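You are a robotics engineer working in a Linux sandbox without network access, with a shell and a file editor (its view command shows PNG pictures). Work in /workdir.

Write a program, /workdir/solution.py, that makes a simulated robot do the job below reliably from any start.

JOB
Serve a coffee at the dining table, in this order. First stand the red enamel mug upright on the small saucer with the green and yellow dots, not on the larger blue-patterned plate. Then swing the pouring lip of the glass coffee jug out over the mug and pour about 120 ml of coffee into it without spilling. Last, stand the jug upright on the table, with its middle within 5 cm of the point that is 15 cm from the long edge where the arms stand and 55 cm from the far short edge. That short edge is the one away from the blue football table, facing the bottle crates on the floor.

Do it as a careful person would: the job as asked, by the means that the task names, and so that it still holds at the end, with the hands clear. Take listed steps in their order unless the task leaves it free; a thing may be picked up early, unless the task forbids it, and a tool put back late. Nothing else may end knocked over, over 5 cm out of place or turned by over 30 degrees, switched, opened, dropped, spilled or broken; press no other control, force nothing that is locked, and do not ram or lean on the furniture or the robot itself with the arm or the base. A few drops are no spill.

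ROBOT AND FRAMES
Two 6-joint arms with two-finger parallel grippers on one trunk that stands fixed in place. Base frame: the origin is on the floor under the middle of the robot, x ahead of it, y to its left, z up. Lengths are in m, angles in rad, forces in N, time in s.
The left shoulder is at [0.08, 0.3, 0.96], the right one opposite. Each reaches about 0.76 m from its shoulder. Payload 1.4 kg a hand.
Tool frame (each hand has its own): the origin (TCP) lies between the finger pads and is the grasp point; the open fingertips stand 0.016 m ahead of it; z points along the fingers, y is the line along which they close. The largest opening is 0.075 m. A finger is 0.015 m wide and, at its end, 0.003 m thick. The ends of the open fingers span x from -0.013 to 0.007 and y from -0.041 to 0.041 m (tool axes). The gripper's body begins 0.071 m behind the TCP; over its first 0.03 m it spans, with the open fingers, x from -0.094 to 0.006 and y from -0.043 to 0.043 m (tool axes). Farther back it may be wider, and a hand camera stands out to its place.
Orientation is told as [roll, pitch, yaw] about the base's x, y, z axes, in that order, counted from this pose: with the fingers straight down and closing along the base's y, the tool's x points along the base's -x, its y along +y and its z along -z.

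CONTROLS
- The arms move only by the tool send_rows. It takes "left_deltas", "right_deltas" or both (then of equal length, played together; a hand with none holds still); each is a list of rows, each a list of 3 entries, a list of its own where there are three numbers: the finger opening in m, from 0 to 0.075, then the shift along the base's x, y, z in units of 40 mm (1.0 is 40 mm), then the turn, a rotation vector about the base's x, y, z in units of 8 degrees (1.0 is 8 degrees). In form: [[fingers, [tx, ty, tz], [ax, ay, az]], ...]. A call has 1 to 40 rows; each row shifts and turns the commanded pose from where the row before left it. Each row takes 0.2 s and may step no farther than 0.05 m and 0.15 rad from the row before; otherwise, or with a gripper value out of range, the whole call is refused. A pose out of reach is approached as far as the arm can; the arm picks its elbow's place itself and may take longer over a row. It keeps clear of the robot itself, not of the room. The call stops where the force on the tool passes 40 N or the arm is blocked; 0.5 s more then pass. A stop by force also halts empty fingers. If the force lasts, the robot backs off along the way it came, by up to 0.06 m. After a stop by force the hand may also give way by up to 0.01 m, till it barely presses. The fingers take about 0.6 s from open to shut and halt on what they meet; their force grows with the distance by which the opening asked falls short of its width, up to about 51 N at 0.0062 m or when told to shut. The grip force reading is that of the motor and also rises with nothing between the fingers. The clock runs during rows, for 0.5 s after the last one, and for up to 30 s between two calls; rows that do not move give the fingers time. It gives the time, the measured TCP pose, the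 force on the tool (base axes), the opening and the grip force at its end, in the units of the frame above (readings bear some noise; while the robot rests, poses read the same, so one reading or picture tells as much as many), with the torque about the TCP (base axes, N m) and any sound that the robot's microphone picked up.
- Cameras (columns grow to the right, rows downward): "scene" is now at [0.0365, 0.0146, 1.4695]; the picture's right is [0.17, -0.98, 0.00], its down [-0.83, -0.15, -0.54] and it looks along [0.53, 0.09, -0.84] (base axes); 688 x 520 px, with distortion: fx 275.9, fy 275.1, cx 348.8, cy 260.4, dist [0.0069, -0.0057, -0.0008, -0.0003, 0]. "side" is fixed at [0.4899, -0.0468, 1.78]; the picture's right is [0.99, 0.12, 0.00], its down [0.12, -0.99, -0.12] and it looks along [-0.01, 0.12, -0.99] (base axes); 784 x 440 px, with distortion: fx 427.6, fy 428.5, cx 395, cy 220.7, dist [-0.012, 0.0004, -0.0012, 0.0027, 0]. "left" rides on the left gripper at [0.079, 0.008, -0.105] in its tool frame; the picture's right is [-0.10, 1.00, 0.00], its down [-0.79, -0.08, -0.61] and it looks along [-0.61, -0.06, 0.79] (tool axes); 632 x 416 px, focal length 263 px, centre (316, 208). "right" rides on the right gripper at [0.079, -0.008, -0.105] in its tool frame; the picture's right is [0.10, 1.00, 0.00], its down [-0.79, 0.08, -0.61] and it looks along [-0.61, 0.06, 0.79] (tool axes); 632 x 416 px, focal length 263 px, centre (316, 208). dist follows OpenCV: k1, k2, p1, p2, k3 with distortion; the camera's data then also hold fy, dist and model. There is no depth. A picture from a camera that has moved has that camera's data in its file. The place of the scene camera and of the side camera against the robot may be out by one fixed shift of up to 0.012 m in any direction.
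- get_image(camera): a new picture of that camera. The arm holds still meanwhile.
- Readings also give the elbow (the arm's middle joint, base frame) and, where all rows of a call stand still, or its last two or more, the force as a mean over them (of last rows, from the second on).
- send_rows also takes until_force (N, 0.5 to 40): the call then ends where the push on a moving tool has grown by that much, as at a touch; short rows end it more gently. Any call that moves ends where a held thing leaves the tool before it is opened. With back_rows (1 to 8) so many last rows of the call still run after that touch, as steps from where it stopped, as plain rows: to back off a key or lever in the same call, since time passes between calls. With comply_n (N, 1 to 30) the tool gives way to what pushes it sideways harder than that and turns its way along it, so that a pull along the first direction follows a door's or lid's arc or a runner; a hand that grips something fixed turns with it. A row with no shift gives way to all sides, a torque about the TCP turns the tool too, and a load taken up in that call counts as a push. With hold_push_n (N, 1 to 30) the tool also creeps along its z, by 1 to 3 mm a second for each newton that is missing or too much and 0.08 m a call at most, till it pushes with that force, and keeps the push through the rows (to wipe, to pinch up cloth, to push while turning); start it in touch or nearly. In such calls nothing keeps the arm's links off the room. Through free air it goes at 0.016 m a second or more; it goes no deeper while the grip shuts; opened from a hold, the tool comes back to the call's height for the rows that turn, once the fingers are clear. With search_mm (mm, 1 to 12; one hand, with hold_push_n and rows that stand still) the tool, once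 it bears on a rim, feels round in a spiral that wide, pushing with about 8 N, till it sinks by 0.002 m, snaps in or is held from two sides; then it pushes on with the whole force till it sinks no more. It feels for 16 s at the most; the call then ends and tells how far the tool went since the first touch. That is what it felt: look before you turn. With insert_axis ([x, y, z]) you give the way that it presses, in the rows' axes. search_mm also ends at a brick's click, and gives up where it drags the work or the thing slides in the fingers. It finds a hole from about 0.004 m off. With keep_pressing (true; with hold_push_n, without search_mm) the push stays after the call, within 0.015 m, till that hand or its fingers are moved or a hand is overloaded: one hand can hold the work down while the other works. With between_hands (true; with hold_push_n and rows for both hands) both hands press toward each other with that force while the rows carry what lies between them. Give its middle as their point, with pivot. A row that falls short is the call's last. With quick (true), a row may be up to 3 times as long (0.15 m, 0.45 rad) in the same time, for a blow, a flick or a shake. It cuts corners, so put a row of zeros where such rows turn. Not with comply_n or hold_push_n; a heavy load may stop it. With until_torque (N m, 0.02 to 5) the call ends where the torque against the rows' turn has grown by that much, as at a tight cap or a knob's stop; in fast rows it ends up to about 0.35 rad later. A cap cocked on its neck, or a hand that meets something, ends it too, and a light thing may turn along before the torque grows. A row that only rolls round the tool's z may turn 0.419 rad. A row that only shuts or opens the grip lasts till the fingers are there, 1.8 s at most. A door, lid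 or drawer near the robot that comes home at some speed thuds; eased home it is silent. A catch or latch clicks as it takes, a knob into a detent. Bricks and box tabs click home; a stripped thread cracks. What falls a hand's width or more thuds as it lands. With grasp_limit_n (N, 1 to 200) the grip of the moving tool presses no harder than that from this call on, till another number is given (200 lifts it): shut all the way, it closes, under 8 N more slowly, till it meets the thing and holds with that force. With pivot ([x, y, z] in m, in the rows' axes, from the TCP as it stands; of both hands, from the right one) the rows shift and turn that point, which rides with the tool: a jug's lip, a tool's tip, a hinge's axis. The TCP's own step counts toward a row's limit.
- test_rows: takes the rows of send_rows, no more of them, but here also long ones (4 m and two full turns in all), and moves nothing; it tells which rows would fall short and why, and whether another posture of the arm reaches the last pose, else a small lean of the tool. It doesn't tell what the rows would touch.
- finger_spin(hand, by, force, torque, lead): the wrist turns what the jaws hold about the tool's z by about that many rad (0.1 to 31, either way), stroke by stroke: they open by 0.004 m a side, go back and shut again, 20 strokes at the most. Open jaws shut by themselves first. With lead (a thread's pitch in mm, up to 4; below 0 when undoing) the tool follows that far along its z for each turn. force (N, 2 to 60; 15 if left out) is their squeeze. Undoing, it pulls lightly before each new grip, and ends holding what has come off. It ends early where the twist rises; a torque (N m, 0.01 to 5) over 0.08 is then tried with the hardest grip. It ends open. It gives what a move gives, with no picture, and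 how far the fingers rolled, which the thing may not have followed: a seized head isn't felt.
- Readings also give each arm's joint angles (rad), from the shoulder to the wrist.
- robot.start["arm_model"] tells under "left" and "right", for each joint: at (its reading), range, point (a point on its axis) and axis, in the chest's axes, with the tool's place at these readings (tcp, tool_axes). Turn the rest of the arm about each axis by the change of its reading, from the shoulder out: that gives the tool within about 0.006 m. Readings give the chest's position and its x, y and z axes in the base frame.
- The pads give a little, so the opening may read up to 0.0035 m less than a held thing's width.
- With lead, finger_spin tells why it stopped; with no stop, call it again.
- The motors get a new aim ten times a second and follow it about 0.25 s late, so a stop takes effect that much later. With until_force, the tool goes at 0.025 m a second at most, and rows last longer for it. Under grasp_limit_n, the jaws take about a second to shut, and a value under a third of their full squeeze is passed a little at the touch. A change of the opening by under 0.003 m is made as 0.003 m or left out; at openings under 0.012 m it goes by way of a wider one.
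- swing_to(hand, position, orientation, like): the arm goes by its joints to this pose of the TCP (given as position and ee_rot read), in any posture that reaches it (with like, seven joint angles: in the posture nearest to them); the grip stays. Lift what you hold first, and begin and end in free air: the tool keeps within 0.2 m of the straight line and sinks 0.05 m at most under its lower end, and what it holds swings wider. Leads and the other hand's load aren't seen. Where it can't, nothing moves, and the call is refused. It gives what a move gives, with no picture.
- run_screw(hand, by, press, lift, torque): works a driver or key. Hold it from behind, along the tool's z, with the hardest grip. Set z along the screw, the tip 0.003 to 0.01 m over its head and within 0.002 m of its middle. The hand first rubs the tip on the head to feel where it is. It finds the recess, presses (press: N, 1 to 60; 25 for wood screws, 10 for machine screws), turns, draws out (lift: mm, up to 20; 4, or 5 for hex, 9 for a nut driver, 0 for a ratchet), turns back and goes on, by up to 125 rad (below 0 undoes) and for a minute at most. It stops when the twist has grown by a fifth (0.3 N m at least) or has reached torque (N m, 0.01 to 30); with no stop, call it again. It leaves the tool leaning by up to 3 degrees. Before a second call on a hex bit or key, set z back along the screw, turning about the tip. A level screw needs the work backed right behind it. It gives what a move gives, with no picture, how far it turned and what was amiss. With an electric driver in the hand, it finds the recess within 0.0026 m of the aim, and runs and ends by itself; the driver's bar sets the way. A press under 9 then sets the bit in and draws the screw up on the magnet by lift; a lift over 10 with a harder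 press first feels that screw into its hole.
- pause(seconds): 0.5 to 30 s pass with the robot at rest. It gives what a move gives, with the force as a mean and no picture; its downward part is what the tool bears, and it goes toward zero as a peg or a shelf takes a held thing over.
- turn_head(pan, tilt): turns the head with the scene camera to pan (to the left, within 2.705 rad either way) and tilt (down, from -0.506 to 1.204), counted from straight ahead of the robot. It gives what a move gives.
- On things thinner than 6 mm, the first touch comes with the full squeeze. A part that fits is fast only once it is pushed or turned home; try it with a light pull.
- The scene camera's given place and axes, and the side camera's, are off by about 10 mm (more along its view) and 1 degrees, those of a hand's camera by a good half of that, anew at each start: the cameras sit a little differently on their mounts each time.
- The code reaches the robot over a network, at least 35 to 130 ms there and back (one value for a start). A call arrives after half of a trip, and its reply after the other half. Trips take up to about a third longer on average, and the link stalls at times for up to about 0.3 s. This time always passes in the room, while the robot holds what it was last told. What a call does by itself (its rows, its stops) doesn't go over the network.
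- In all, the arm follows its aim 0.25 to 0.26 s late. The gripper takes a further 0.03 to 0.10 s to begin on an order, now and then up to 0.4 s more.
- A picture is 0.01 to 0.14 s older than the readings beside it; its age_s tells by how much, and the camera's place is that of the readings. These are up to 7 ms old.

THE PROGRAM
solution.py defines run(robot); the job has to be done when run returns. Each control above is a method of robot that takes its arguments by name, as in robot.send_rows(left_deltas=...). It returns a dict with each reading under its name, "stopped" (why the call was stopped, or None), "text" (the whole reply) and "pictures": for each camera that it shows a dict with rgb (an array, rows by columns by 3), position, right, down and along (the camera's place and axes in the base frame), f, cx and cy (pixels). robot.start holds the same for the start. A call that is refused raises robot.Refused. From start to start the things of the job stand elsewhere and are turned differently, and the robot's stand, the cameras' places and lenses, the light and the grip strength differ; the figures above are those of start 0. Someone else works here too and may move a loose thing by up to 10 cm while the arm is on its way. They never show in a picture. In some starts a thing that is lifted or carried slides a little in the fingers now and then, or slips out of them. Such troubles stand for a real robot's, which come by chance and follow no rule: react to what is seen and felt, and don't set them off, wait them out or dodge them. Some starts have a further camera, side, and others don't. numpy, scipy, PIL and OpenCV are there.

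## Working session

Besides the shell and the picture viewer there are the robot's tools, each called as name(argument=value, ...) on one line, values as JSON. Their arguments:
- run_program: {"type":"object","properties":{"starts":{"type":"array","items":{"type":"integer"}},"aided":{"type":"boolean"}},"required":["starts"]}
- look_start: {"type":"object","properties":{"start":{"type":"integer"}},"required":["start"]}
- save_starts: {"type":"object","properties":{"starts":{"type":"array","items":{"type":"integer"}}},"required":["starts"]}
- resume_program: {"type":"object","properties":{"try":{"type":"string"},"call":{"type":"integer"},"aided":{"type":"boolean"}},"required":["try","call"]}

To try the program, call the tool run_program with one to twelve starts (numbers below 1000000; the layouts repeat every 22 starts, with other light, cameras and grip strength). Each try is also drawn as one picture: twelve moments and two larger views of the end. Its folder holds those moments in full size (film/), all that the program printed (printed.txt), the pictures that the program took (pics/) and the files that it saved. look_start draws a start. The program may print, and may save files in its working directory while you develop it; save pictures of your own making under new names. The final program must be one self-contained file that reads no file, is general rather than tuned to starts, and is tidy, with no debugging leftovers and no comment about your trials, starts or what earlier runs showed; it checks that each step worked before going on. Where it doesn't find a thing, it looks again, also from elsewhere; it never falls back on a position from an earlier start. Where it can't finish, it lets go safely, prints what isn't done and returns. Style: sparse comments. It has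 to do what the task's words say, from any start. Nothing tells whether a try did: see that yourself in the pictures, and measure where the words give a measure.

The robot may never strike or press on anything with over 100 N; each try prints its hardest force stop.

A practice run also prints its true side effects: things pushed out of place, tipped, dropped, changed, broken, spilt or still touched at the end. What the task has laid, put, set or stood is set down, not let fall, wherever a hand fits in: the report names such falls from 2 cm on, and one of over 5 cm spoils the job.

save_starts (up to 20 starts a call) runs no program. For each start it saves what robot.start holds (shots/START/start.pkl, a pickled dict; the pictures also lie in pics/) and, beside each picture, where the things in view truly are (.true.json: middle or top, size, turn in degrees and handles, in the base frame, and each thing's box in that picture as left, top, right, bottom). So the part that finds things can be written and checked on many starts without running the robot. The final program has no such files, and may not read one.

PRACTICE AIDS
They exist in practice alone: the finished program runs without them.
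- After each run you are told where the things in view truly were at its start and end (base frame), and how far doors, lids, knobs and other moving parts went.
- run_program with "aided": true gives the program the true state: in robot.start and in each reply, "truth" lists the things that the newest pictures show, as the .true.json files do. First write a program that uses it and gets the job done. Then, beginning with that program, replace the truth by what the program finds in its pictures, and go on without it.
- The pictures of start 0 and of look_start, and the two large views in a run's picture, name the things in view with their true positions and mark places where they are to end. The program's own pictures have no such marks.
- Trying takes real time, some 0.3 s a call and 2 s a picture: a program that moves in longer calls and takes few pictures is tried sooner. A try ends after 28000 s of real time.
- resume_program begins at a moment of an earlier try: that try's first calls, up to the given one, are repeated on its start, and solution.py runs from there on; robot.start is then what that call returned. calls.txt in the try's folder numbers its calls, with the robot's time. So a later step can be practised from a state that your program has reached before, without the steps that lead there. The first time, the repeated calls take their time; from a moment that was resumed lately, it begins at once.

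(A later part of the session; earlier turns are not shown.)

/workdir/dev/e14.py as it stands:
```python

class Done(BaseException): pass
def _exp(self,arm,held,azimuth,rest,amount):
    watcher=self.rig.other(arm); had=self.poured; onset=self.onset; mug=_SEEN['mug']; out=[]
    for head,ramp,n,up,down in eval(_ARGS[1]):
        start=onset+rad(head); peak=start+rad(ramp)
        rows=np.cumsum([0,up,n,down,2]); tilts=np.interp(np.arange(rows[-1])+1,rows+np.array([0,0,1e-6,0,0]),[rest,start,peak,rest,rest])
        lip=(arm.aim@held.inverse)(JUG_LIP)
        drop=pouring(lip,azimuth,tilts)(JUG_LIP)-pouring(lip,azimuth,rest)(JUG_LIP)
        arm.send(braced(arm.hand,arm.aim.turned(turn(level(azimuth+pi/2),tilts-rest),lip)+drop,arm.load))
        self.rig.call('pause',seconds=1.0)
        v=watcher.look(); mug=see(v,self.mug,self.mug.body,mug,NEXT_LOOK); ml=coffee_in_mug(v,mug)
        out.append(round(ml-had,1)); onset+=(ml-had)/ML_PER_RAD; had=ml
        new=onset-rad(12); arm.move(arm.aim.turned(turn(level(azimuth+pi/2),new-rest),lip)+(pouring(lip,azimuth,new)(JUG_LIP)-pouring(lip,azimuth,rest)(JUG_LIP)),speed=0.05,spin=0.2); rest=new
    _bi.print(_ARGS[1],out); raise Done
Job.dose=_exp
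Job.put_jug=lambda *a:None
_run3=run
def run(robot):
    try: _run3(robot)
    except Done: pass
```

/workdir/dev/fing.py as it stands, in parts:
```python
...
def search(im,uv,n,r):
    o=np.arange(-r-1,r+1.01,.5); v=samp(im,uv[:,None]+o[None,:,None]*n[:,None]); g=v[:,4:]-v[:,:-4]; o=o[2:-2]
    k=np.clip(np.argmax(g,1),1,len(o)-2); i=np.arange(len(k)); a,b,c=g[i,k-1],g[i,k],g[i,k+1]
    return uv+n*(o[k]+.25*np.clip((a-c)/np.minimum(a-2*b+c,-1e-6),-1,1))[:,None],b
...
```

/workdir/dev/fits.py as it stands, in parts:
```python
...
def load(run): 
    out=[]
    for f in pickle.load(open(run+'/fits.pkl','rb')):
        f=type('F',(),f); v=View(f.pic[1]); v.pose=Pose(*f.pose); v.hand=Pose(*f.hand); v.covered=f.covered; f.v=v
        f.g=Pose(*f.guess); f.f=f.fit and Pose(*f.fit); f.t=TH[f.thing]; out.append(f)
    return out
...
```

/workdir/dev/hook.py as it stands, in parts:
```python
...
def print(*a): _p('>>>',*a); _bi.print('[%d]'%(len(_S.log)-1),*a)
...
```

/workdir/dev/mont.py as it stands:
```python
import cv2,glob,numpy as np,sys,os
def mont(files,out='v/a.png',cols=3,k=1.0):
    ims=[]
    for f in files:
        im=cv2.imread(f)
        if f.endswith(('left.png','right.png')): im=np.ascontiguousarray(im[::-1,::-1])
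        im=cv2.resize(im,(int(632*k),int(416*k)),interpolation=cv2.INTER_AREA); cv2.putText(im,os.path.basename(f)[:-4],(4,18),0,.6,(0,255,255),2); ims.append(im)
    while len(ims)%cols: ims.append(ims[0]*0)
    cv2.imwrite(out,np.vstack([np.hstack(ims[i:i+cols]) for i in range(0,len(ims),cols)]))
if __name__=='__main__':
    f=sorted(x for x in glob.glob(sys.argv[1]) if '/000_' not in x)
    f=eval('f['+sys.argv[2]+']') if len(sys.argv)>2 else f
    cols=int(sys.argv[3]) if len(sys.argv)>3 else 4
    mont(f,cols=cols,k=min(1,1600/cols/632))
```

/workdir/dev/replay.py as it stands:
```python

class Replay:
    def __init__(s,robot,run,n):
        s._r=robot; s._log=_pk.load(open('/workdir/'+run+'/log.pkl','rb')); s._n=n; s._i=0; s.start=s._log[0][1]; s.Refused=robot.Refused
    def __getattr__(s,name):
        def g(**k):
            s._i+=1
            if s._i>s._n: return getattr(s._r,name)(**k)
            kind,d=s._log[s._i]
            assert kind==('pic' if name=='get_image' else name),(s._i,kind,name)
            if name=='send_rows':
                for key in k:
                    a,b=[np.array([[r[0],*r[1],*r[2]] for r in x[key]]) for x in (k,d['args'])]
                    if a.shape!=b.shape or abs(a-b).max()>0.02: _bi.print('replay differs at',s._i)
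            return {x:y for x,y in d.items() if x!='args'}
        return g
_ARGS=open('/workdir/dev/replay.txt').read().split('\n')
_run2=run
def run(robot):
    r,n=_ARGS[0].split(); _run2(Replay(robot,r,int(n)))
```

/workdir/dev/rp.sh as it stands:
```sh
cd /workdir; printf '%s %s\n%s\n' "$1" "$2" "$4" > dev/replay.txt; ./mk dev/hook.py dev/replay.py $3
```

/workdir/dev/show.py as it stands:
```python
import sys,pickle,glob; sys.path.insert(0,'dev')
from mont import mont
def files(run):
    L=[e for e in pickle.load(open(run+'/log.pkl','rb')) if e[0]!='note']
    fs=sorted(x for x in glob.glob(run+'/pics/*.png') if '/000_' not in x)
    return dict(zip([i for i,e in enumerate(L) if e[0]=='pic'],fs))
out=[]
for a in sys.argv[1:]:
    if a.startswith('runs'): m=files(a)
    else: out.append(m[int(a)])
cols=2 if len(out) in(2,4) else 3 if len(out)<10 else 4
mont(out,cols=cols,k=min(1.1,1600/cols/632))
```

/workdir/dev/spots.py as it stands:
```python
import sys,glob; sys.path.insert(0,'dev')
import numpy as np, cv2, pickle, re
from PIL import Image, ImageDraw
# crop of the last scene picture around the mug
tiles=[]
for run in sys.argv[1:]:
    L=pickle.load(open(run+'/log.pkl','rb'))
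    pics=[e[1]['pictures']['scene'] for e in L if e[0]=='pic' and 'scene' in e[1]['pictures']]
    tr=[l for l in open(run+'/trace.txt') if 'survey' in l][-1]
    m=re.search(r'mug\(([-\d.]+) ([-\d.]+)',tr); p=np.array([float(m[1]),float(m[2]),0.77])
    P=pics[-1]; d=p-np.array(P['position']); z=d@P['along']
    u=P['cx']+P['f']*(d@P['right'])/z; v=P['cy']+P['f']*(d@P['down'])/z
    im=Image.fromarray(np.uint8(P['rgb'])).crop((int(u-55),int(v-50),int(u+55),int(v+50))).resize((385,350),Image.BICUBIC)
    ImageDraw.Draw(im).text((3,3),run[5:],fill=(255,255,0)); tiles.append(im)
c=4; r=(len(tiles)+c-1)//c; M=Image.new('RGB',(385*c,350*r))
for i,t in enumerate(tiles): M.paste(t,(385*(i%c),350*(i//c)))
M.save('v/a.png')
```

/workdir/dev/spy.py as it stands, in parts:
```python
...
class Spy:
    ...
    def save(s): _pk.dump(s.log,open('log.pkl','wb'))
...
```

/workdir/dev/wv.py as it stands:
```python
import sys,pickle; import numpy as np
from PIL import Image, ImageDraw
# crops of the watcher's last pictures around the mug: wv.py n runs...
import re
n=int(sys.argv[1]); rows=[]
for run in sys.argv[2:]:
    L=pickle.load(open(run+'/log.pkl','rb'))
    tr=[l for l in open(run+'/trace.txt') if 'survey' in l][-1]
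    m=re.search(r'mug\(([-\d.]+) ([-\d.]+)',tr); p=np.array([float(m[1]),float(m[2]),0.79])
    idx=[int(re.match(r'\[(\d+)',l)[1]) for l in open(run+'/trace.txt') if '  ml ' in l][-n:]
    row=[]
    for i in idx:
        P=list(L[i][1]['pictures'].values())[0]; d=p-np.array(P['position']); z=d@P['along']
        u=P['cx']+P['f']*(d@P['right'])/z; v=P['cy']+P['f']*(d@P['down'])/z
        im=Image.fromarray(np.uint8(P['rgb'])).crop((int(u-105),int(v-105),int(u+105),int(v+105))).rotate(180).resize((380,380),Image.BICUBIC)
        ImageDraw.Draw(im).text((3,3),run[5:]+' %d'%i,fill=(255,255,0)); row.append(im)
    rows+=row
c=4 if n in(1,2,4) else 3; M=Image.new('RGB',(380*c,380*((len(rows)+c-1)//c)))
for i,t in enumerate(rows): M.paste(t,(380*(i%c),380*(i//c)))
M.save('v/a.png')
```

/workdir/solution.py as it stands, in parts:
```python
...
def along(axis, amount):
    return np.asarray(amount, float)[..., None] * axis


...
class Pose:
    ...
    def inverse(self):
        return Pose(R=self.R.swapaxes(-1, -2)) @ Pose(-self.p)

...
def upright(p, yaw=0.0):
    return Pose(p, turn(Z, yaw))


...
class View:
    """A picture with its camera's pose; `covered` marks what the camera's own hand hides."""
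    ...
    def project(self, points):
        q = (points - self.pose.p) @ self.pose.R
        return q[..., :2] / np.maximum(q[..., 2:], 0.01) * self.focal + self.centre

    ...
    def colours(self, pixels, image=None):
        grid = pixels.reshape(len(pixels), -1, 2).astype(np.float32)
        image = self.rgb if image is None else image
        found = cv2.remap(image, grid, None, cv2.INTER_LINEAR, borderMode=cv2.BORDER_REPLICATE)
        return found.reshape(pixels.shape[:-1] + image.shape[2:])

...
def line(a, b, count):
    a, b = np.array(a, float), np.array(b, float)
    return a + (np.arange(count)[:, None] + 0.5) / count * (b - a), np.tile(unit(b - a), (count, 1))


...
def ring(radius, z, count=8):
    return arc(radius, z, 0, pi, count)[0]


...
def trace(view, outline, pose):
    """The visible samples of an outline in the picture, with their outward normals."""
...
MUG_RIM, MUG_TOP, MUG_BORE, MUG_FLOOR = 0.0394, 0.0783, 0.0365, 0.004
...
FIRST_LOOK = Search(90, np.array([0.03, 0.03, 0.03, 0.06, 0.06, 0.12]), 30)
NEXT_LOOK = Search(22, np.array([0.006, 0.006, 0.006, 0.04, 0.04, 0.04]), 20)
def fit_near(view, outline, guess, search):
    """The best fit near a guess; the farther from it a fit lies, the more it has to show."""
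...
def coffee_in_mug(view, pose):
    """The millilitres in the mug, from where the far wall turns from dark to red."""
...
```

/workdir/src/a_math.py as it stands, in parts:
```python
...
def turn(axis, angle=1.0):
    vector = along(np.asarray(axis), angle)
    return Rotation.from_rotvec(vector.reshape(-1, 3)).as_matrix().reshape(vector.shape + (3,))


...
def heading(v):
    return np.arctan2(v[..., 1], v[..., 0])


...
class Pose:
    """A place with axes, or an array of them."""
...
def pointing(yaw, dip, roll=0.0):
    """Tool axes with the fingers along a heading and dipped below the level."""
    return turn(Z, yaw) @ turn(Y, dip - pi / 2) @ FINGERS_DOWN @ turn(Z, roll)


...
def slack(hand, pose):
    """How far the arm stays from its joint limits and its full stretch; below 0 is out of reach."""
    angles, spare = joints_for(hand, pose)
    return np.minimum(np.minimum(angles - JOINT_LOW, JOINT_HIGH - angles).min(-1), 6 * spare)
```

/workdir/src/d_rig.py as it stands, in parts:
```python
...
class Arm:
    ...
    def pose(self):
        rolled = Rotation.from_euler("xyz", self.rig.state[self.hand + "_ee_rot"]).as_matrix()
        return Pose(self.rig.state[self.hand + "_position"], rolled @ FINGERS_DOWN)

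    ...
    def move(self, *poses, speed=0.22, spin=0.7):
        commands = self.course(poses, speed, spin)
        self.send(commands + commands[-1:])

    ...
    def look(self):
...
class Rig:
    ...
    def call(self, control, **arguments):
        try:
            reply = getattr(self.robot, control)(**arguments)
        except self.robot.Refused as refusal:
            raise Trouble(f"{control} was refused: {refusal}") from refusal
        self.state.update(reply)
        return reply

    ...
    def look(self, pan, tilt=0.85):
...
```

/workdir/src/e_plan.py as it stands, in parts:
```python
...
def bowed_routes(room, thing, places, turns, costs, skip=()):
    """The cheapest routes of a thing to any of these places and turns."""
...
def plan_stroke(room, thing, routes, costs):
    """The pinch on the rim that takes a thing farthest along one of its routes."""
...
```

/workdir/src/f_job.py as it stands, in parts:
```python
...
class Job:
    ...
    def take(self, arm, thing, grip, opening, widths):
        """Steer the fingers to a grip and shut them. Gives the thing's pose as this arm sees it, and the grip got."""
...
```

View /workdir/v/a.png

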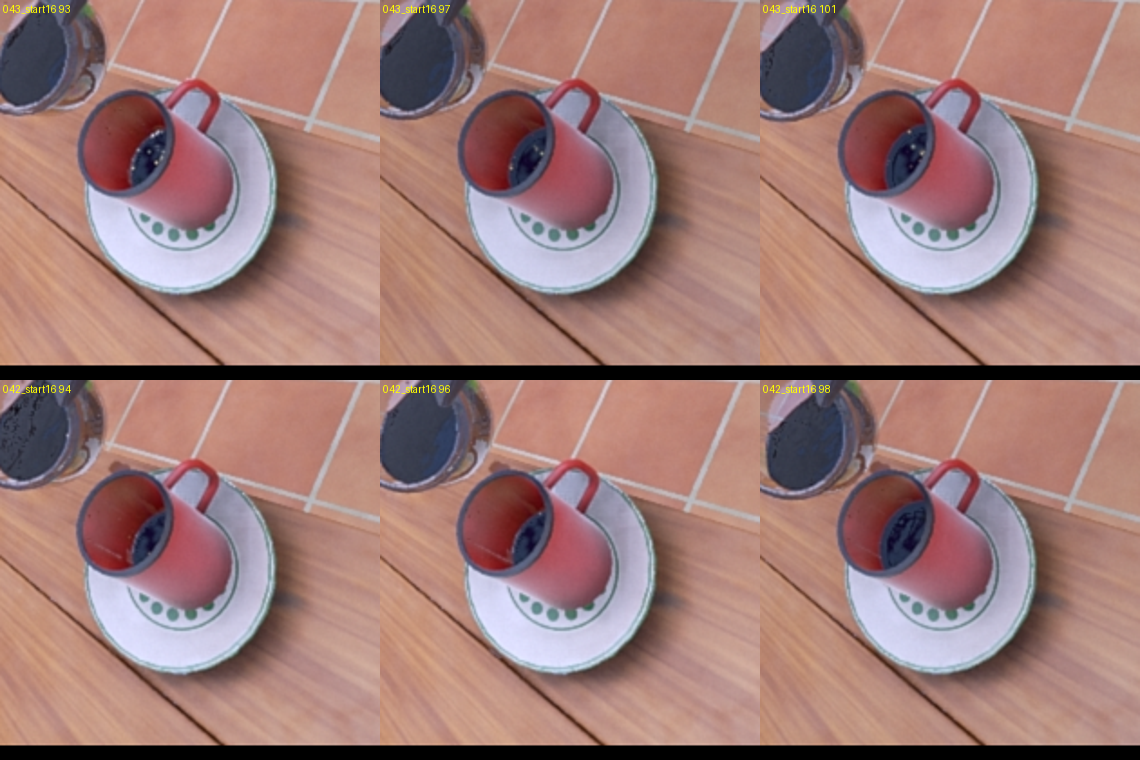

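```bash
cd /workdir && cat > dev/e15.py <<'EOF'

_run3=run
_st=Job.see_through
def _see_through(self,work):
    r=_st(self,work)
    if work.__name__=='place_jug':
        mug=self.mug; turns=np.array([0.0])
        stroke=plan_stroke(self.room,mug,*bowed_routes(self.room,mug,mug.pose.p+[0.0,0.0,0.05],turns,0*turns,[self.saucer]))
        arm=stroke.arm; seen,held=self.take(arm,mug,stroke.grip,0.04,(0.002,0.012))
        arm.move(arm.aim+0.12*Z,speed=0.08)
        q=self.rig.state[arm.hand+'_joint angles'][-1]; best=None
        for s in (1,-1):
            goal=Pose(arm.aim.p+[0.05,0,0.05],pointing(heading(arm.aim.up),rad(15)))
            path=[goal@Pose(R=turn(Z,s*a)) for a in np.linspace(0,rad(118),6)]
            sl=min(slack(arm.hand,p) for p in path); t=(path[-1]@held.inverse).tilt
            _bi.print(s,sl,np.degrees(t))
            if best is None or sl+t>best[0]: best=(sl+t,path)
        arm.move(*best[1],speed=0.08,spin=0.5); self.rig.call('pause',seconds=6)
        _bi.print('tilt',np.degrees((arm.pose@held.inverse).tilt),'w',arm.width,'read',self.poured); arm.look()
    return r
Job.see_through=_see_through
EOF
dev/rp.sh runs/042_start16 106 dev/e15.py ""
```

```text
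(no output)
```

resume_program(try="runs/042_start16", call=106)

```text
start 16: the program ran to its end; ended at 227 s after 18 calls; force stops 0; side effects: pocillo tipped; pocillo is still touched; picture: runs/044_start16/film.png
truly, at the start (base frame, m): enamel mug middle [0.551, 0.201, 0.799], turned 127.0 degrees; painted saucer middle [0.559, -0.03, 0.772], turned 180.0 degrees; coffee jug middle [0.592, -0.32, 0.812], turned -178.0 degrees; dining table top [0.9, -0.15, 0.76], turned 0.0 degrees; four-six domino middle [0.623, -0.525, 0.765], turned 146.0 degrees; blue-rimmed glass middle [0.725, 0.47, 0.818], turned 10.0 degrees; six-six domino middle [0.702, -0.514, 0.765], turned -169.0 degrees; blank-one domino middle [0.628, -0.606, 0.765], turned -111.0 degrees; one-three domino middle [0.71, -0.598, 0.765], turned 95.0 degrees
truly, at the end (base frame, m): enamel mug middle [0.563, -0.095, 0.958], turned -157.0 degrees; painted saucer middle [0.559, -0.03, 0.772], turned 180.0 degrees; coffee jug middle [0.619, -0.32, 0.812], turned -69.0 degrees; dining table top [0.9, -0.15, 0.76], turned 0.0 degrees; palm basket middle [0.9, -0.122, 0.796], turned 0.0 degrees; tostada middle [0.9, -0.122, 0.783], turned -180.0 degrees; tostada middle [0.9, -0.122, 0.779], turned 0.0 degrees; tostada middle [0.9, -0.122, 0.775], turned 36.0 degrees; tostada middle [0.9, -0.122, 0.771], turned -144.0 degrees; green chilli sauce bottle middle [0.9, 0.108, 0.837], turned -90.0 degrees
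1 -0.022245307728989694 93.6178844234161
-1 0.04696349797223309 101.02803345678117
tilt 98.98388447794056 w 0.0059 read 123.39579972098444
[124] END cpu 18 ml [0, 57] 123
```

View /workdir/runs/044_start16/film.png

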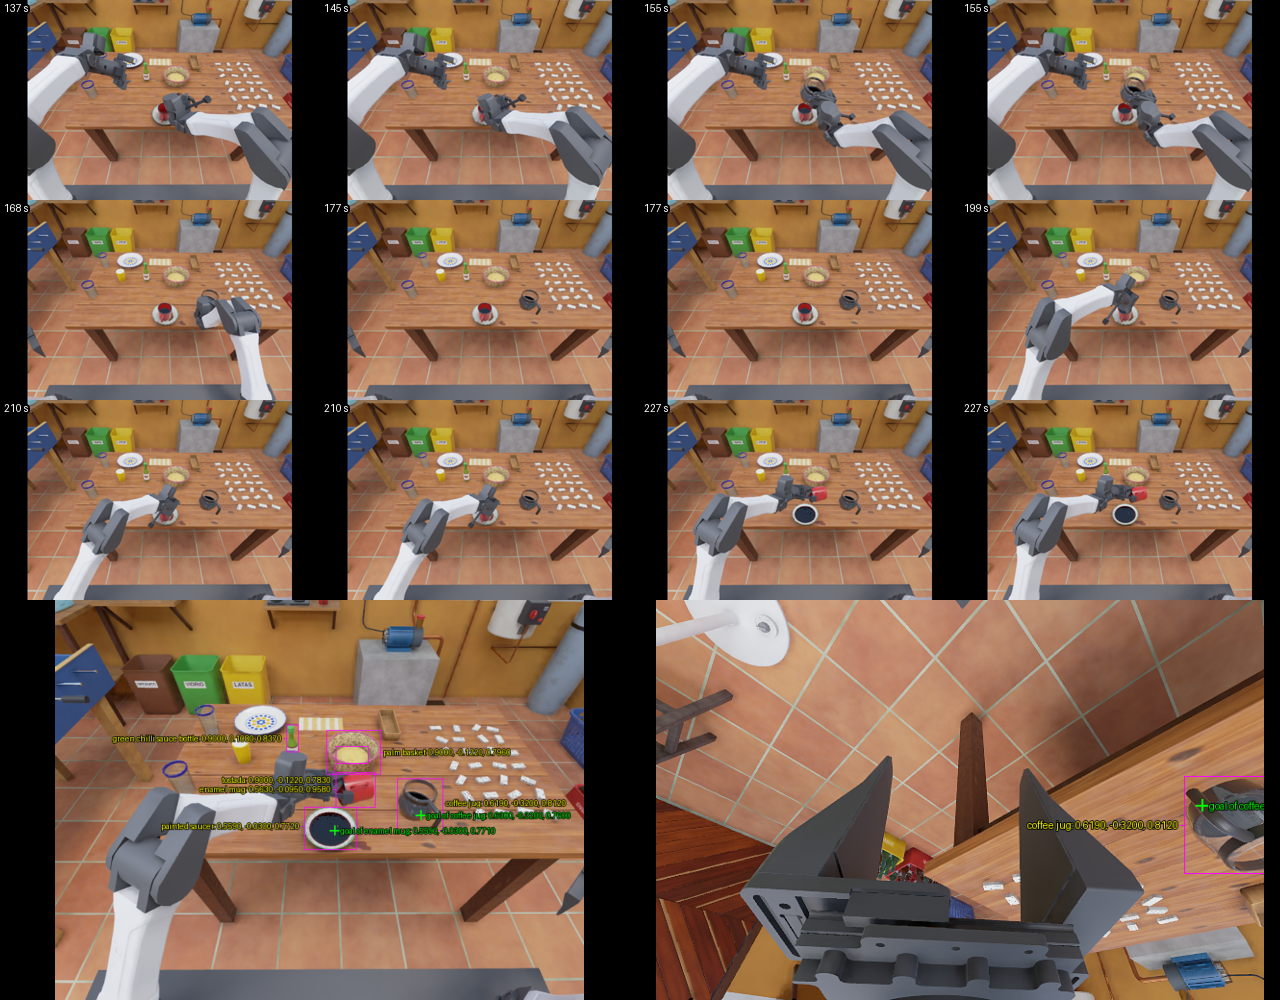

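```bash
cd /workdir && tail -12 runs/044_start16/trace.txt | cut -c1-200; cat runs/044_start16/printed.txt
```

```text
[98 150s]   see mug q0.74 [0 0 0] y0 t2.8
[98 150s]   ml 123.4
[99 150s] in hand q0.37 w 0.0142 [ 2 -1 -1] [1. 0. 0.]
[102 168s] carried right w 0.0142 err [-1  2  1] [0. 1. 0.] gap 2 F [-1.7, -0.1, 1.4]
[106 177s] survey mug(0.557 -0.024 0.768 y165 t0) saucer(0.550 -0.027 0.760 y165 t0) jug(0.643 -0.310 0.760 y21 t0) goal [ 0.633 -0.316] depth 37.1
[108 199s]   see mug q0.67 [-10 -18  11] y-4 t4.6
[112 203s]   see mug q0.66 [-3  2 -1] y0 t4.4
[115 206s]   see mug q0.47 [ 0  3 -1] y0 t4.7
[118 208s]   see mug q0.37 [ 0  1 -1] y-1 t4.4
[120 210s]   see mug q0.37 [-6 -1  3] y-1 t5.4
[120 210s] took mug left w 0.007 off [-3 -1 -2] [-1.  4.  1.]
[124 227s] >>> END cpu 18 ml [0, 57] 123
1 -0.022245307728989694 93.6178844234161
-1 0.04696349797223309 101.02803345678117
tilt 98.98388447794056 w 0.0059 read 123.39579972098444
[124] END cpu 18 ml [0, 57] 123
```

```bash
cd /workdir && sed -i 's/arm.aim.p+\[0.05,0,0.05\]/arm.aim.p+[0.02,0.24,0.05]/; s/rad(118),6/rad(125),6/' dev/e15.py && dev/rp.sh runs/042_start16 106 dev/e15.py ""
```

```text
(no output)
```

resume_program(try="runs/042_start16", call=106)

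```text
start 16: the program ran to its end; ended at 213 s after 16 calls; force stops 0; side effects: none; picture: runs/045_start16/film.png
truly, at the start (base frame, m): enamel mug middle [0.551, 0.201, 0.799], turned 127.0 degrees; painted saucer middle [0.559, -0.03, 0.772], turned 180.0 degrees; coffee jug middle [0.592, -0.32, 0.812], turned -178.0 degrees; dining table top [0.9, -0.15, 0.76], turned 0.0 degrees; four-six domino middle [0.623, -0.525, 0.765], turned 146.0 degrees; blue-rimmed glass middle [0.725, 0.47, 0.818], turned 10.0 degrees; six-six domino middle [0.702, -0.514, 0.765], turned -169.0 degrees; blank-one domino middle [0.628, -0.606, 0.765], turned -111.0 degrees; one-three domino middle [0.71, -0.598, 0.765], turned 95.0 degrees
truly, at the end (base frame, m): enamel mug middle [0.537, -0.033, 0.807], turned 155.0 degrees; painted saucer middle [0.559, -0.03, 0.772], turned 180.0 degrees; coffee jug middle [0.619, -0.32, 0.812], turned -69.0 degrees; dining table top [0.9, -0.15, 0.76], turned 0.0 degrees; palm basket middle [0.9, -0.122, 0.796], turned 0.0 degrees; tostada middle [0.9, -0.122, 0.783], turned -180.0 degrees; tostada middle [0.9, -0.122, 0.779], turned 0.0 degrees; tostada middle [0.9, -0.122, 0.775], turned 36.0 degrees; tostada middle [0.9, -0.122, 0.771], turned -144.0 degrees; green chilli sauce bottle middle [0.9, 0.108, 0.837], turned -90.0 degrees
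Traceback (most recent call last):
  File "solution.py", line 1492, in run
    try: _run(_S)
         ~~~~^^^^
  File "solution.py", line 1424, in run
    while steps and job.see_through(steps[0][0]):
                    ~~~~~~~~~~~~~~~^^^^^^^^^^^^^
  File "solution.py", line 1525, in _see_through
    arm.move(arm.aim+0.12*Z,speed=0.08)
    ~~~~~~~~^^^^^^^^^^^^^^^^^^^^^^^^^^^
  File "solution.py", line 782, in move
    self.send(commands + commands[-1:])
    ~~~~~~~~~^^^^^^^^^^^^^^^^^^^^^^^^^^
  File "solution.py", line 763, in send
    raise Trouble(f"the {self.hand} arm stopped: {reply['stopped']}")
<run_path>.Trouble: the left arm stopped: stopped in row 10 (left hand): the held thing left the tool; the commanded pose is now the measured one
[122] END cpu 17 ml [0, 57] 123
```

```bash
cd /workdir && tail -9 runs/045_start16/trace.txt | cut -c1-200; python3 - <<'EOF'
import pickle
for r,ii in (('045_start16',(121,122)),('042_start15',(34,36)),('042_start12',(128,130))):
  L=pickle.load(open('/workdir/runs/%s/log.pkl'%r,'rb'))
  for i in range(ii[0]-2,ii[1]+1):
    d=L[i][1]
    if L[i][0]=='send_rows':
        h=list(d['args'])[0][:-7]
        print(r,i,d['time'],len(d['args'][h+'_deltas']),d[h+'_position'],d[h+'_width'],d[h+'_gripper_force'],d[h+'_contact_force'],[ (k,d[k]) for k in d if 'sound' in k or 'hear' in k])
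EOF
python3 dev/show.py runs/045_start16 $(grep -o '^\[[0-9]*' runs/045_start16/trace.txt | tail -4 | head -1 | tr -d '[') runs/044_start16 120
```

```text
[106 177s] survey mug(0.557 -0.024 0.768 y165 t0) saucer(0.550 -0.027 0.760 y165 t0) jug(0.643 -0.310 0.760 y21 t0) goal [ 0.633 -0.316] depth 37.1
[108 197s]   see mug q0.66 [ -9 -18  11] y-4 t4.5
[112 201s]   see mug q0.67 [-4  1 -1] y0 t4.4
[115 204s]   see mug q0.48 [ 0  3 -1] y0 t4.5
[119 207s]   see mug q0.37 [ 1  2 -1] y0 t4.5
[121 209s]   see mug q0.35 [-5 -1  2] y1 t4.8
[121 209s] took mug left w 0.0076 off [-4 -1 -2] [-0. -0. -1.]
[122 213s] !! [('stopp', 'stopped in row 10 (left hand): the held thing left the tool; the commanded pose is now the measured one')]
[122 213s] >>> END cpu 17 ml [0, 57] 123
045_start16 120 209.4 4 [0.521, -0.0625, 0.8415] 0.0076 49.8 [-0.6, 0.7, 2.1] []
045_start16 122 212.7 12 [0.5205, -0.0621, 0.9413] 0.0 38.5 [-0.5, -0.1, 0.6] []
042_start15 32 45.3 3 [0.5709, 0.1904, 0.8329] 0.04 0.0 [-1.3, 0.4, 1.7] []
042_start15 34 47.6 4 [0.5715, 0.1903, 0.8334] 0.0065 50.0 [-0.3, -1.9, 2.7] []
042_start15 36 51.0 21 [0.5661, 0.1483, 0.8841] 0.0 38.5 [-2.0, 1.1, -1.1] []
042_start12 126 210.9 2 [0.7162, -0.3667, 0.8417] 0.0396 0.1 [3.6, -0.9, 0.8] []
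042_start12 128 212.9 4 [0.7165, -0.3648, 0.843] 0.0089 53.0 [-5.0, 1.7, 1.4] []
042_start12 130 216.7 24 [0.6744, -0.3656, 0.9138] 0.0 41.0 [0.2, 1.2, 0.1] []Traceback (most recent call last):
  File "/workdir/dev/show.py", line 10, in <module>
    else: out.append(m[int(a)])
                     ~^^^^^^^^
KeyError: 121
```

View /workdir/v/a.png

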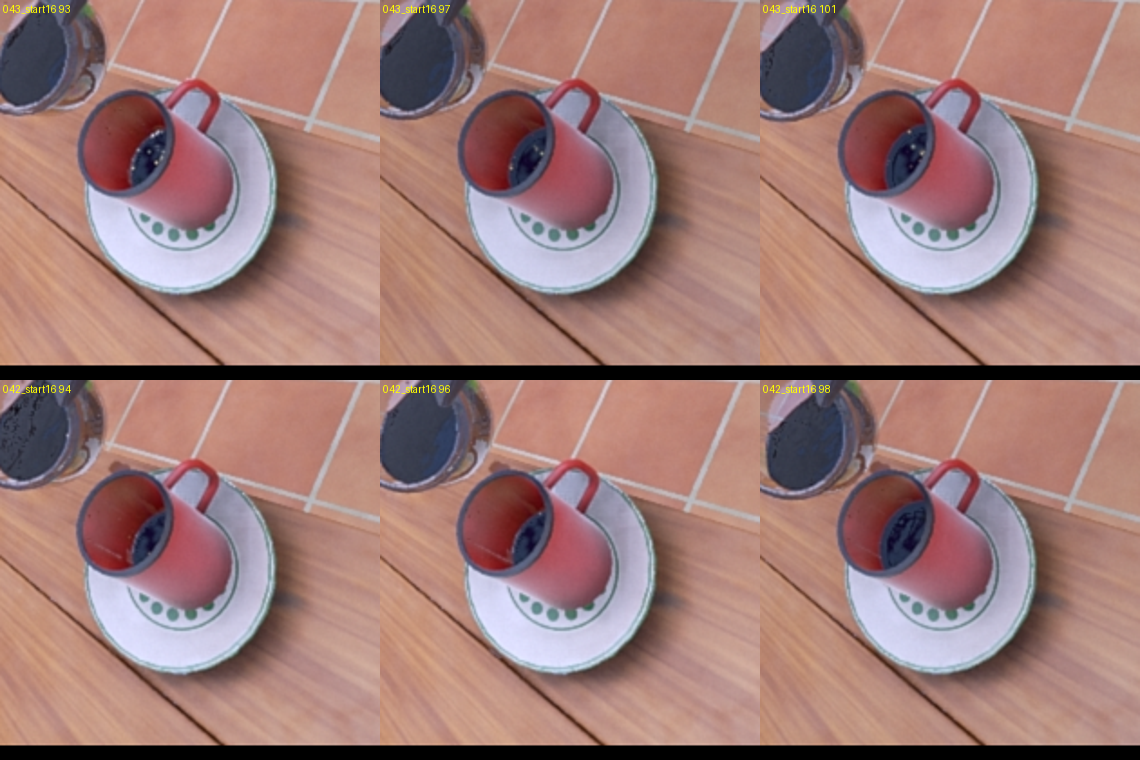

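```bash
cd /workdir && cat > dev/show.py <<'EOF'
import sys,pickle; import numpy as np
from PIL import Image, ImageDraw
out=[]
for a in sys.argv[1:]:
    if a.startswith('runs'): L=pickle.load(open(a+'/log.pkl','rb')); name=a[5:]
    else:
        cam,P=list(L[int(a)][1]['pictures'].items())[0]
        im=Image.fromarray(np.uint8(P['rgb'])); out.append((im.rotate(180) if cam in('left','right') else im,name+' '+a))
cols=1 if len(out)==1 else 2 if len(out) in(2,4) else 3 if len(out)<10 else 4
w=int(min(695,1500/cols)); h=max(int(im.height*w/im.width) for im,_ in out)
M=Image.new('RGB',(w*cols,h*((len(out)+cols-1)//cols)))
for i,(im,t) in enumerate(out):
    im=im.resize((w,int(im.height*w/im.width)),Image.BICUBIC); ImageDraw.Draw(im).text((3,3),t,fill=(255,255,0)); M.paste(im,(w*(i%cols),h*(i//cols)))
M.save('v/a.png')
EOF
```

```text
(no output)
```

resume_program(try="runs/042_start16", call=106)

```text
start 16: the program ran to its end; ended at 230 s after 21 calls; force stops 0; side effects: pocillo tipped; spilled 121 ml or g; pocillo is still touched; something was spilt; picture: runs/046_start16/film.png
truly, at the start (base frame, m): enamel mug middle [0.551, 0.201, 0.799], turned 127.0 degrees; painted saucer middle [0.559, -0.03, 0.772], turned 180.0 degrees; coffee jug middle [0.592, -0.32, 0.812], turned -178.0 degrees; dining table top [0.9, -0.15, 0.76], turned 0.0 degrees; four-six domino middle [0.623, -0.525, 0.765], turned 146.0 degrees; blue-rimmed glass middle [0.725, 0.47, 0.818], turned 10.0 degrees; six-six domino middle [0.702, -0.514, 0.765], turned -169.0 degrees; blank-one domino middle [0.628, -0.606, 0.765], turned -111.0 degrees; one-three domino middle [0.71, -0.598, 0.765], turned 95.0 degrees
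truly, at the end (base frame, m): enamel mug middle [0.533, 0.136, 0.978], turned -167.0 degrees; painted saucer middle [0.559, -0.03, 0.772], turned 180.0 degrees; coffee jug middle [0.619, -0.32, 0.812], turned -69.0 degrees; dining table top [0.9, -0.15, 0.76], turned 0.0 degrees; blue-rimmed glass middle [0.725, 0.47, 0.818], turned 10.0 degrees; green chilli sauce bottle middle [0.9, 0.108, 0.837], turned -90.0 degrees; citronella candle middle [0.9, 0.3, 0.802], turned 0.0 degrees
1 -0.30156645296908424 97.02319786577776
-1 0.1024121171334107 100.59140019904314
tilt 99.91611626606401 w 0.0058 read 123.39579972098444
[127] END cpu 17 ml [0, 57] 123
```

```bash
cd /workdir && python3 - <<'EOF'
s=open('dev/e14.py').read()
s=s[:s.index('Job.put_jug')]+'''_pour=Job.pour
def _pour2(self,*a):
    try: _pour(self,*a)
    except Done: self.served=True; self.poured=120
Job.pour=_pour2
'''
s=s.replace("out.append(round(ml-had,1))","out.append(round(float(ml-had),1))")
open('dev/e14.py','w').write(s)
EOF
dev/rp.sh runs/042_start16 90 dev/e14.py "[(11.5,5.5,5,3,3),(7,2.5,2,3,3)]"
```

```text
(no output)
```

resume_program(try="runs/042_start16", call=90)

```text
start 16: the program ran to its end; ended at 191 s after 16 calls; force stops 0; side effects: none; picture: runs/047_start16/film.png
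truly, at the start (base frame, m): enamel mug middle [0.551, 0.201, 0.799], turned 127.0 degrees; painted saucer middle [0.559, -0.03, 0.772], turned 180.0 degrees; coffee jug middle [0.592, -0.32, 0.812], turned -178.0 degrees; dining table top [0.9, -0.15, 0.76], turned 0.0 degrees; four-six domino middle [0.623, -0.525, 0.765], turned 146.0 degrees; blue-rimmed glass middle [0.725, 0.47, 0.818], turned 10.0 degrees; six-six domino middle [0.702, -0.514, 0.765], turned -169.0 degrees; blank-one domino middle [0.628, -0.606, 0.765], turned -111.0 degrees; one-three domino middle [0.71, -0.598, 0.765], turned 95.0 degrees
truly, at the end (base frame, m): enamel mug middle [0.536, -0.022, 0.807], turned 165.0 degrees; painted saucer middle [0.559, -0.03, 0.772], turned 180.0 degrees; coffee jug middle [0.617, -0.323, 0.812], turned -72.0 degrees; dining table top [0.9, -0.15, 0.76], turned 0.0 degrees
[(11.5,5.5,5,3,3),(7,2.5,2,3,3)] [127.9, 31.0]
[106] END cpu 15 ml [] 120
```

```bash
cd /workdir && dev/rp.sh runs/042_start16 90 dev/e14.py "[(5.5,6.5,5,3,3),(7,3.7,3,3,3),(7,0.7,0,3,3)]"
```

```text
(no output)
```

resume_program(try="runs/042_start16", call=90)

```text
start 16: the program ran to its end; ended at 196 s after 20 calls; force stops 0; side effects: none; picture: runs/048_start16/film.png
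truly, at the start (base frame, m): enamel mug middle [0.551, 0.201, 0.799], turned 127.0 degrees; painted saucer middle [0.559, -0.03, 0.772], turned 180.0 degrees; coffee jug middle [0.592, -0.32, 0.812], turned -178.0 degrees; dining table top [0.9, -0.15, 0.76], turned 0.0 degrees; four-six domino middle [0.623, -0.525, 0.765], turned 146.0 degrees; blue-rimmed glass middle [0.725, 0.47, 0.818], turned 10.0 degrees; six-six domino middle [0.702, -0.514, 0.765], turned -169.0 degrees; blank-one domino middle [0.628, -0.606, 0.765], turned -111.0 degrees; one-three domino middle [0.71, -0.598, 0.765], turned 95.0 degrees
truly, at the end (base frame, m): enamel mug middle [0.536, -0.022, 0.807], turned 165.0 degrees; painted saucer middle [0.559, -0.03, 0.772], turned 180.0 degrees; coffee jug middle [0.617, -0.324, 0.812], turned -72.0 degrees; dining table top [0.9, -0.15, 0.76], turned 0.0 degrees
[(5.5,6.5,5,3,3),(7,3.7,3,3,3),(7,0.7,0,3,3)] [72.4, 58.7, 7.8]
[110] END cpu 15 ml [] 120
```

```bash
cd /workdir && dev/rp.sh runs/042_start16 90 dev/e14.py "[(7.5,6.5,5,3,3),(7,2.5,2,3,3)]"
```

```text
(no output)
```

resume_program(try="runs/042_start16", call=90)

```text
start 16: the program ran to its end; ended at 189 s after 16 calls; force stops 0; side effects: none; picture: runs/049_start16/film.png
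truly, at the start (base frame, m): enamel mug middle [0.551, 0.201, 0.799], turned 127.0 degrees; painted saucer middle [0.559, -0.03, 0.772], turned 180.0 degrees; coffee jug middle [0.592, -0.32, 0.812], turned -178.0 degrees; dining table top [0.9, -0.15, 0.76], turned 0.0 degrees; four-six domino middle [0.623, -0.525, 0.765], turned 146.0 degrees; blue-rimmed glass middle [0.725, 0.47, 0.818], turned 10.0 degrees; six-six domino middle [0.702, -0.514, 0.765], turned -169.0 degrees; blank-one domino middle [0.628, -0.606, 0.765], turned -111.0 degrees; one-three domino middle [0.71, -0.598, 0.765], turned 95.0 degrees
truly, at the end (base frame, m): enamel mug middle [0.536, -0.022, 0.807], turned 165.0 degrees; painted saucer middle [0.559, -0.03, 0.772], turned 180.0 degrees; coffee jug middle [0.617, -0.324, 0.812], turned -72.0 degrees; dining table top [0.9, -0.15, 0.76], turned 0.0 degrees
[(7.5,6.5,5,3,3),(7,2.5,2,3,3)] [0.0, 95.7]
[106] END cpu 15 ml [] 120
```

```bash
cd /workdir && python3 dev/spots.py runs/042_start16 runs/047* runs/048* runs/049*
```

```text
(no output)
```

View /workdir/v/a.png

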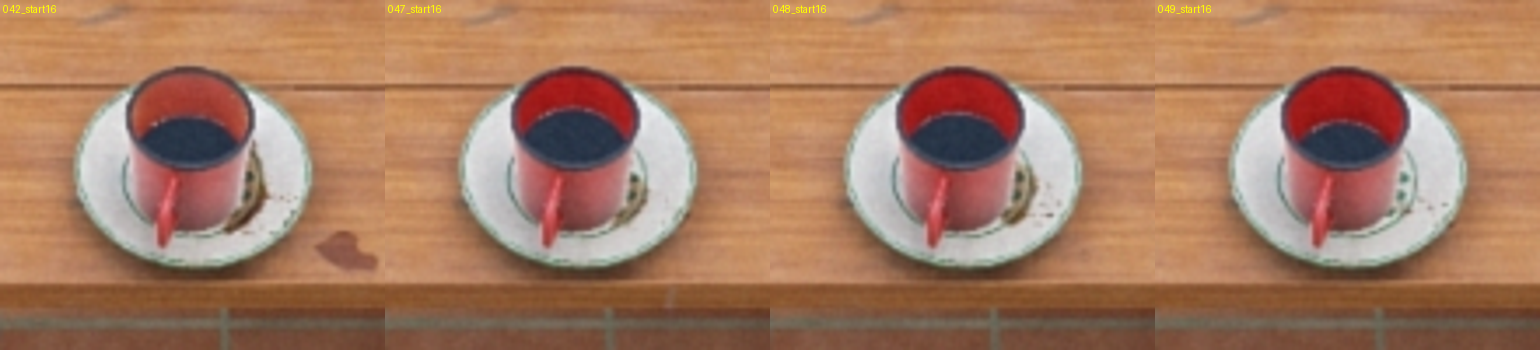

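```bash
cd /workdir && tail -14 runs/049_start16/trace.txt | cut -c1-150; python3 dev/wv.py 2 runs/049_start16 runs/048_start16; cat dev/lib.py | head -40
```

```text
[88 136s]   see mug q0.79 [ 0  0 -1] y0 t2.9
[88 136s]   ml 0.0
[88 136s]   lip q0.58 [-4  1 87] tilt 38.7 guess 38.9 
[90 137s]   see mug q0.77 [0 0 0] y0 t2.9
[90 137s]   ml 0.0
[90 137s]   lip q0.53 [ -3 -14  82] tilt 35.7 guess 39.1 
[93 155s]   see mug q0.76 [0 1 0] y0 t2.7
[93 155s]   ml 0.0
[97 160s]   see mug q0.75 [0 0 0] y0 t2.7
[97 160s]   ml 95.7
[99 162s] in hand q0.38 w 0.0146 [0 0 0] [ 1.  1. -1.]
[102 180s] carried right w 0.0142 err [-1  1  2] [0. 0. 0.] gap 3 F [-2.1, -0.7, 2.7]
[106 189s] survey mug(0.557 -0.024 0.768 y165 t0) saucer(0.556 -0.028 0.760 y165 t0) jug(0.643 -0.312 0.760 y18 t0) goal [ 0.633 -0.316] depth 41.3
[106 189s] >>> END cpu 15 ml [] 120
import sys,time,pickle,json,glob; sys.path.insert(0,'dev')
exec(open('src/a_math.py').read()+open('src/b_view.py').read()+open('src/c_things.py').read())
np.set_printoptions(precision=4,suppress=True,linewidth=200)
_s=open('dev/shape.py').read(); exec(_s[_s.index('def mug(m)'):_s.index('def bundle')])
JM=[0.0502,0.0863,0.1013,0.0072,0.0945,0.1019,0.025,0.0457,0.003,0.0559,0.0511,0.1011,0.0071]
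MM=[0.0022,0.0397,0.0368,0.0376,0.002,0.0783,0.0394]
def mount_of(s,h): return fit_mount(h,[pickle.load(open(f'shots/{s}/start.pkl','rb'))['pictures'][h]]).pose
def truepose(t):
    if t['name']=='coffee jug': return upright([*t['centre'][:2],t['foot_top_z'][0]],rad(t['yaw']+90))@Pose([0.0275,0,0])
    return upright([*t['centre'][:2],t['foot_top_z'][0]],rad(t['yaw']))@Pose([-0.0185*(t['name']=='enamel mug'),0,0])
def pics(run,cam=None):
    st={};T={};out=[]
    for n,d in pickle.load(open(run+'/log.pkl','rb')):
        for t in d.get('truth') or []: T[t['name']]=t
        if n=='pic':
            c=d['args']['camera'] if 'args' in d else list(d['pictures'])[0]
            if cam in (None,c): out.append((c,d['pictures'][c],dict(st),dict(T)))
        else: st.update(d)
    return out
def hview(h,p,st,mount):
    v=View(p); v.hand=v.pose@camera_mount(h).inverse; v.pose=v.hand@mount
    for b in hand_solids(st[h+'_width']): v.cover(v.hand(b))
    return v
def overlay(v,items,k=2):
    im=cv2.resize(np.ascontiguousarray(v.rgb.clip(0,255).astype('u1')[:,:,::-1]),None,fx=k,fy=k,interpolation=cv2.INTER_CUBIC)
    for px,col in items:
        for q in px: cv2.circle(im,tuple(np.rint(((np.clip(q,-999,2000)+.5)*k-.5)*16).astype(int)),20,col,-1,cv2.LINE_AA,4)
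    return np.ascontiguousarray(im[::-1,::-1])

def spose(st,h): return Pose(st[h+'_position'],Rotation.from_euler("xyz",st[h+"_ee_rot"]).as_matrix()@FINGERS_DOWN)
def sview(p,st):
    v=View(p)
    for h in SIDE: v.cover_balls(arm_balls(h,spose(st,h))+[0,0,0,0.02])
    return v

def the_things(): return Mug(),Saucer(),Jug()
def calls(run):
    st={};out=[]
    for n,d in pickle.load(open(run+'/log.pkl','rb')):
        if n!='pic': st={k:v for k,v in st.items() if 'reach' not in k}; st.update(d)
```

View /workdir/v/a.png

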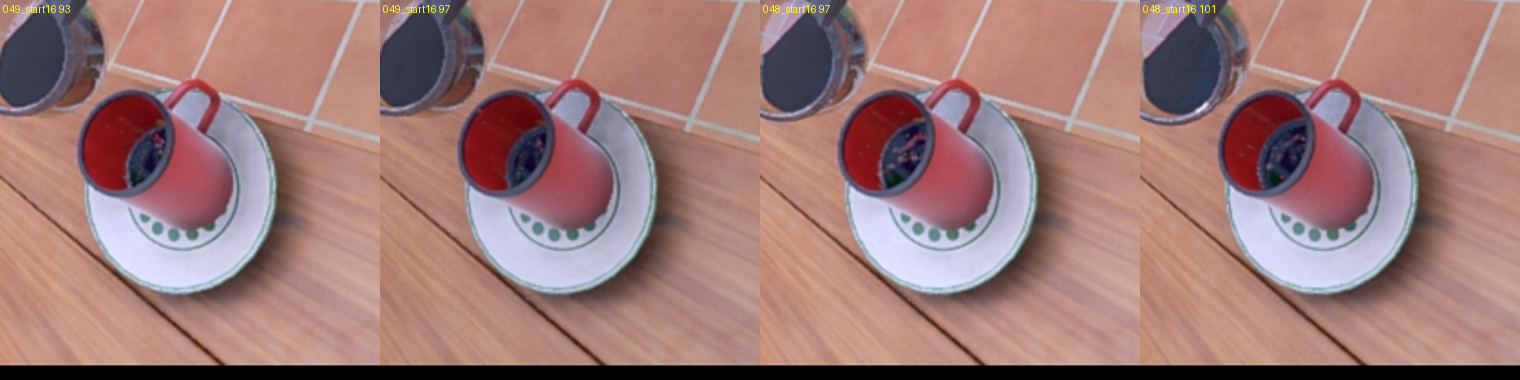

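```bash
cd /workdir && cat > dev/collect.py <<'EOF'
exec(open('dev/lib.py').read())
import re,os
D=pickle.load(open('dev/levels.pkl','rb')) if os.path.exists('dev/levels.pkl') else {}
for run in sys.argv[1:]:
    if not os.path.exists(run+'/trace.txt'): continue
    L=[e for e in pickle.load(open(run+'/log.pkl','rb')) if e[0]!='note']; guess=None; got=[]
    for l in open(run+'/trace.txt'):
        m=re.search(r'survey mug\(([-\d.]+) ([-\d.]+) ([\d.]+) y(-?\d+)',l)
        if m: guess=upright([float(m[1]),float(m[2]),float(m[3])],rad(int(m[4])))
        m=re.match(r'\[(\d+).*  ml ([\d.]+)',l)
        if m: got.append((int(m[1]),float(m[2]),guess))
    first=int(run[5:8])>42 and 'Replay' in open(run+'/solution.py').read()
    for k,(i,ml,guess) in enumerate(got):
        if (run,i) in D or (ml==0 and k and i<91 and first) or (k==1 and ml==0): continue
        if first and k==0: continue
        cam,p=list(L[i][1]['pictures'].items())[0]; v=View(p)
        f=fit_near(v,mug_body,guess,FIRST_LOOK); f=fit_near(v,mug_body,f.pose,NEXT_LOOK)
        D[run,i]=(p,f.pose.p,f.pose.R,ml,f.quality)
pickle.dump(D,open('dev/levels.pkl','wb')); print(len(D))
EOF
python3 dev/collect.py runs/025_* runs/026_* runs/042_* runs/043_* runs/047_* runs/048_* runs/049_*
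cat > dev/t_ml.py <<'EOF'
exec(open('dev/lib.py').read())
from PIL import Image, ImageDraw
D=pickle.load(open('dev/levels.pkl','rb')); tiles=[]
keys=list(D); keys=keys[int(sys.argv[1]):int(sys.argv[2])]
for key in keys:
    p,pp,R,ml,q=D[key]; view=View(p); pose=Pose(pp,R)
    heights=np.arange(0.002,0.07,0.0005); facing=heading(pose.inverse(view.pose.p))
    wall=pose(ring(MUG_BORE,0,144)[54:90]@turn(Z,facing+pi).T+along(Z,heights)[:,None])
    rgb=view.colours(view.project(wall))
    im=Image.new('RGB',(148,150),(255,255,255)); im.paste(Image.fromarray(np.uint8(rgb[::-1].clip(0,255))).resize((48,136)),(0,14))
    d=ImageDraw.Draw(im); r,g,b=np.moveaxis(rgb,-1,0)
    for prof,col in ((np.median(r-g,1)/150,(200,0,0)),(np.median((r-g)/(r+g+20),1),(0,0,200))):
        d.line([(58+90*x,149-i) for i,x in enumerate(prof)],fill=col)
    d.line([(58,14),(58,150)],fill=(150,150,150))
    new=coffee_in_mug(view,pose)
    y=149-(new/1e6/pi/MUG_BORE**2+MUG_FLOOR-0.002)/0.0005; d.line([(44,y),(70,y)],fill=(0,160,0))
    d.text((1,1),'%s/%s %d %.0f>%.0f'%(key[0][6:8],key[0][14:],key[1],ml,new),fill=0); tiles.append(im)
c=10; M=Image.new('RGB',(150*c,152*((len(tiles)+c-1)//c)))
for i,t in enumerate(tiles): M.paste(t,(150*(i%c),152*(i//c)))
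M.save('v/a.png')
EOF
python3 dev/t_ml.py 0 100
```

```text
106
```

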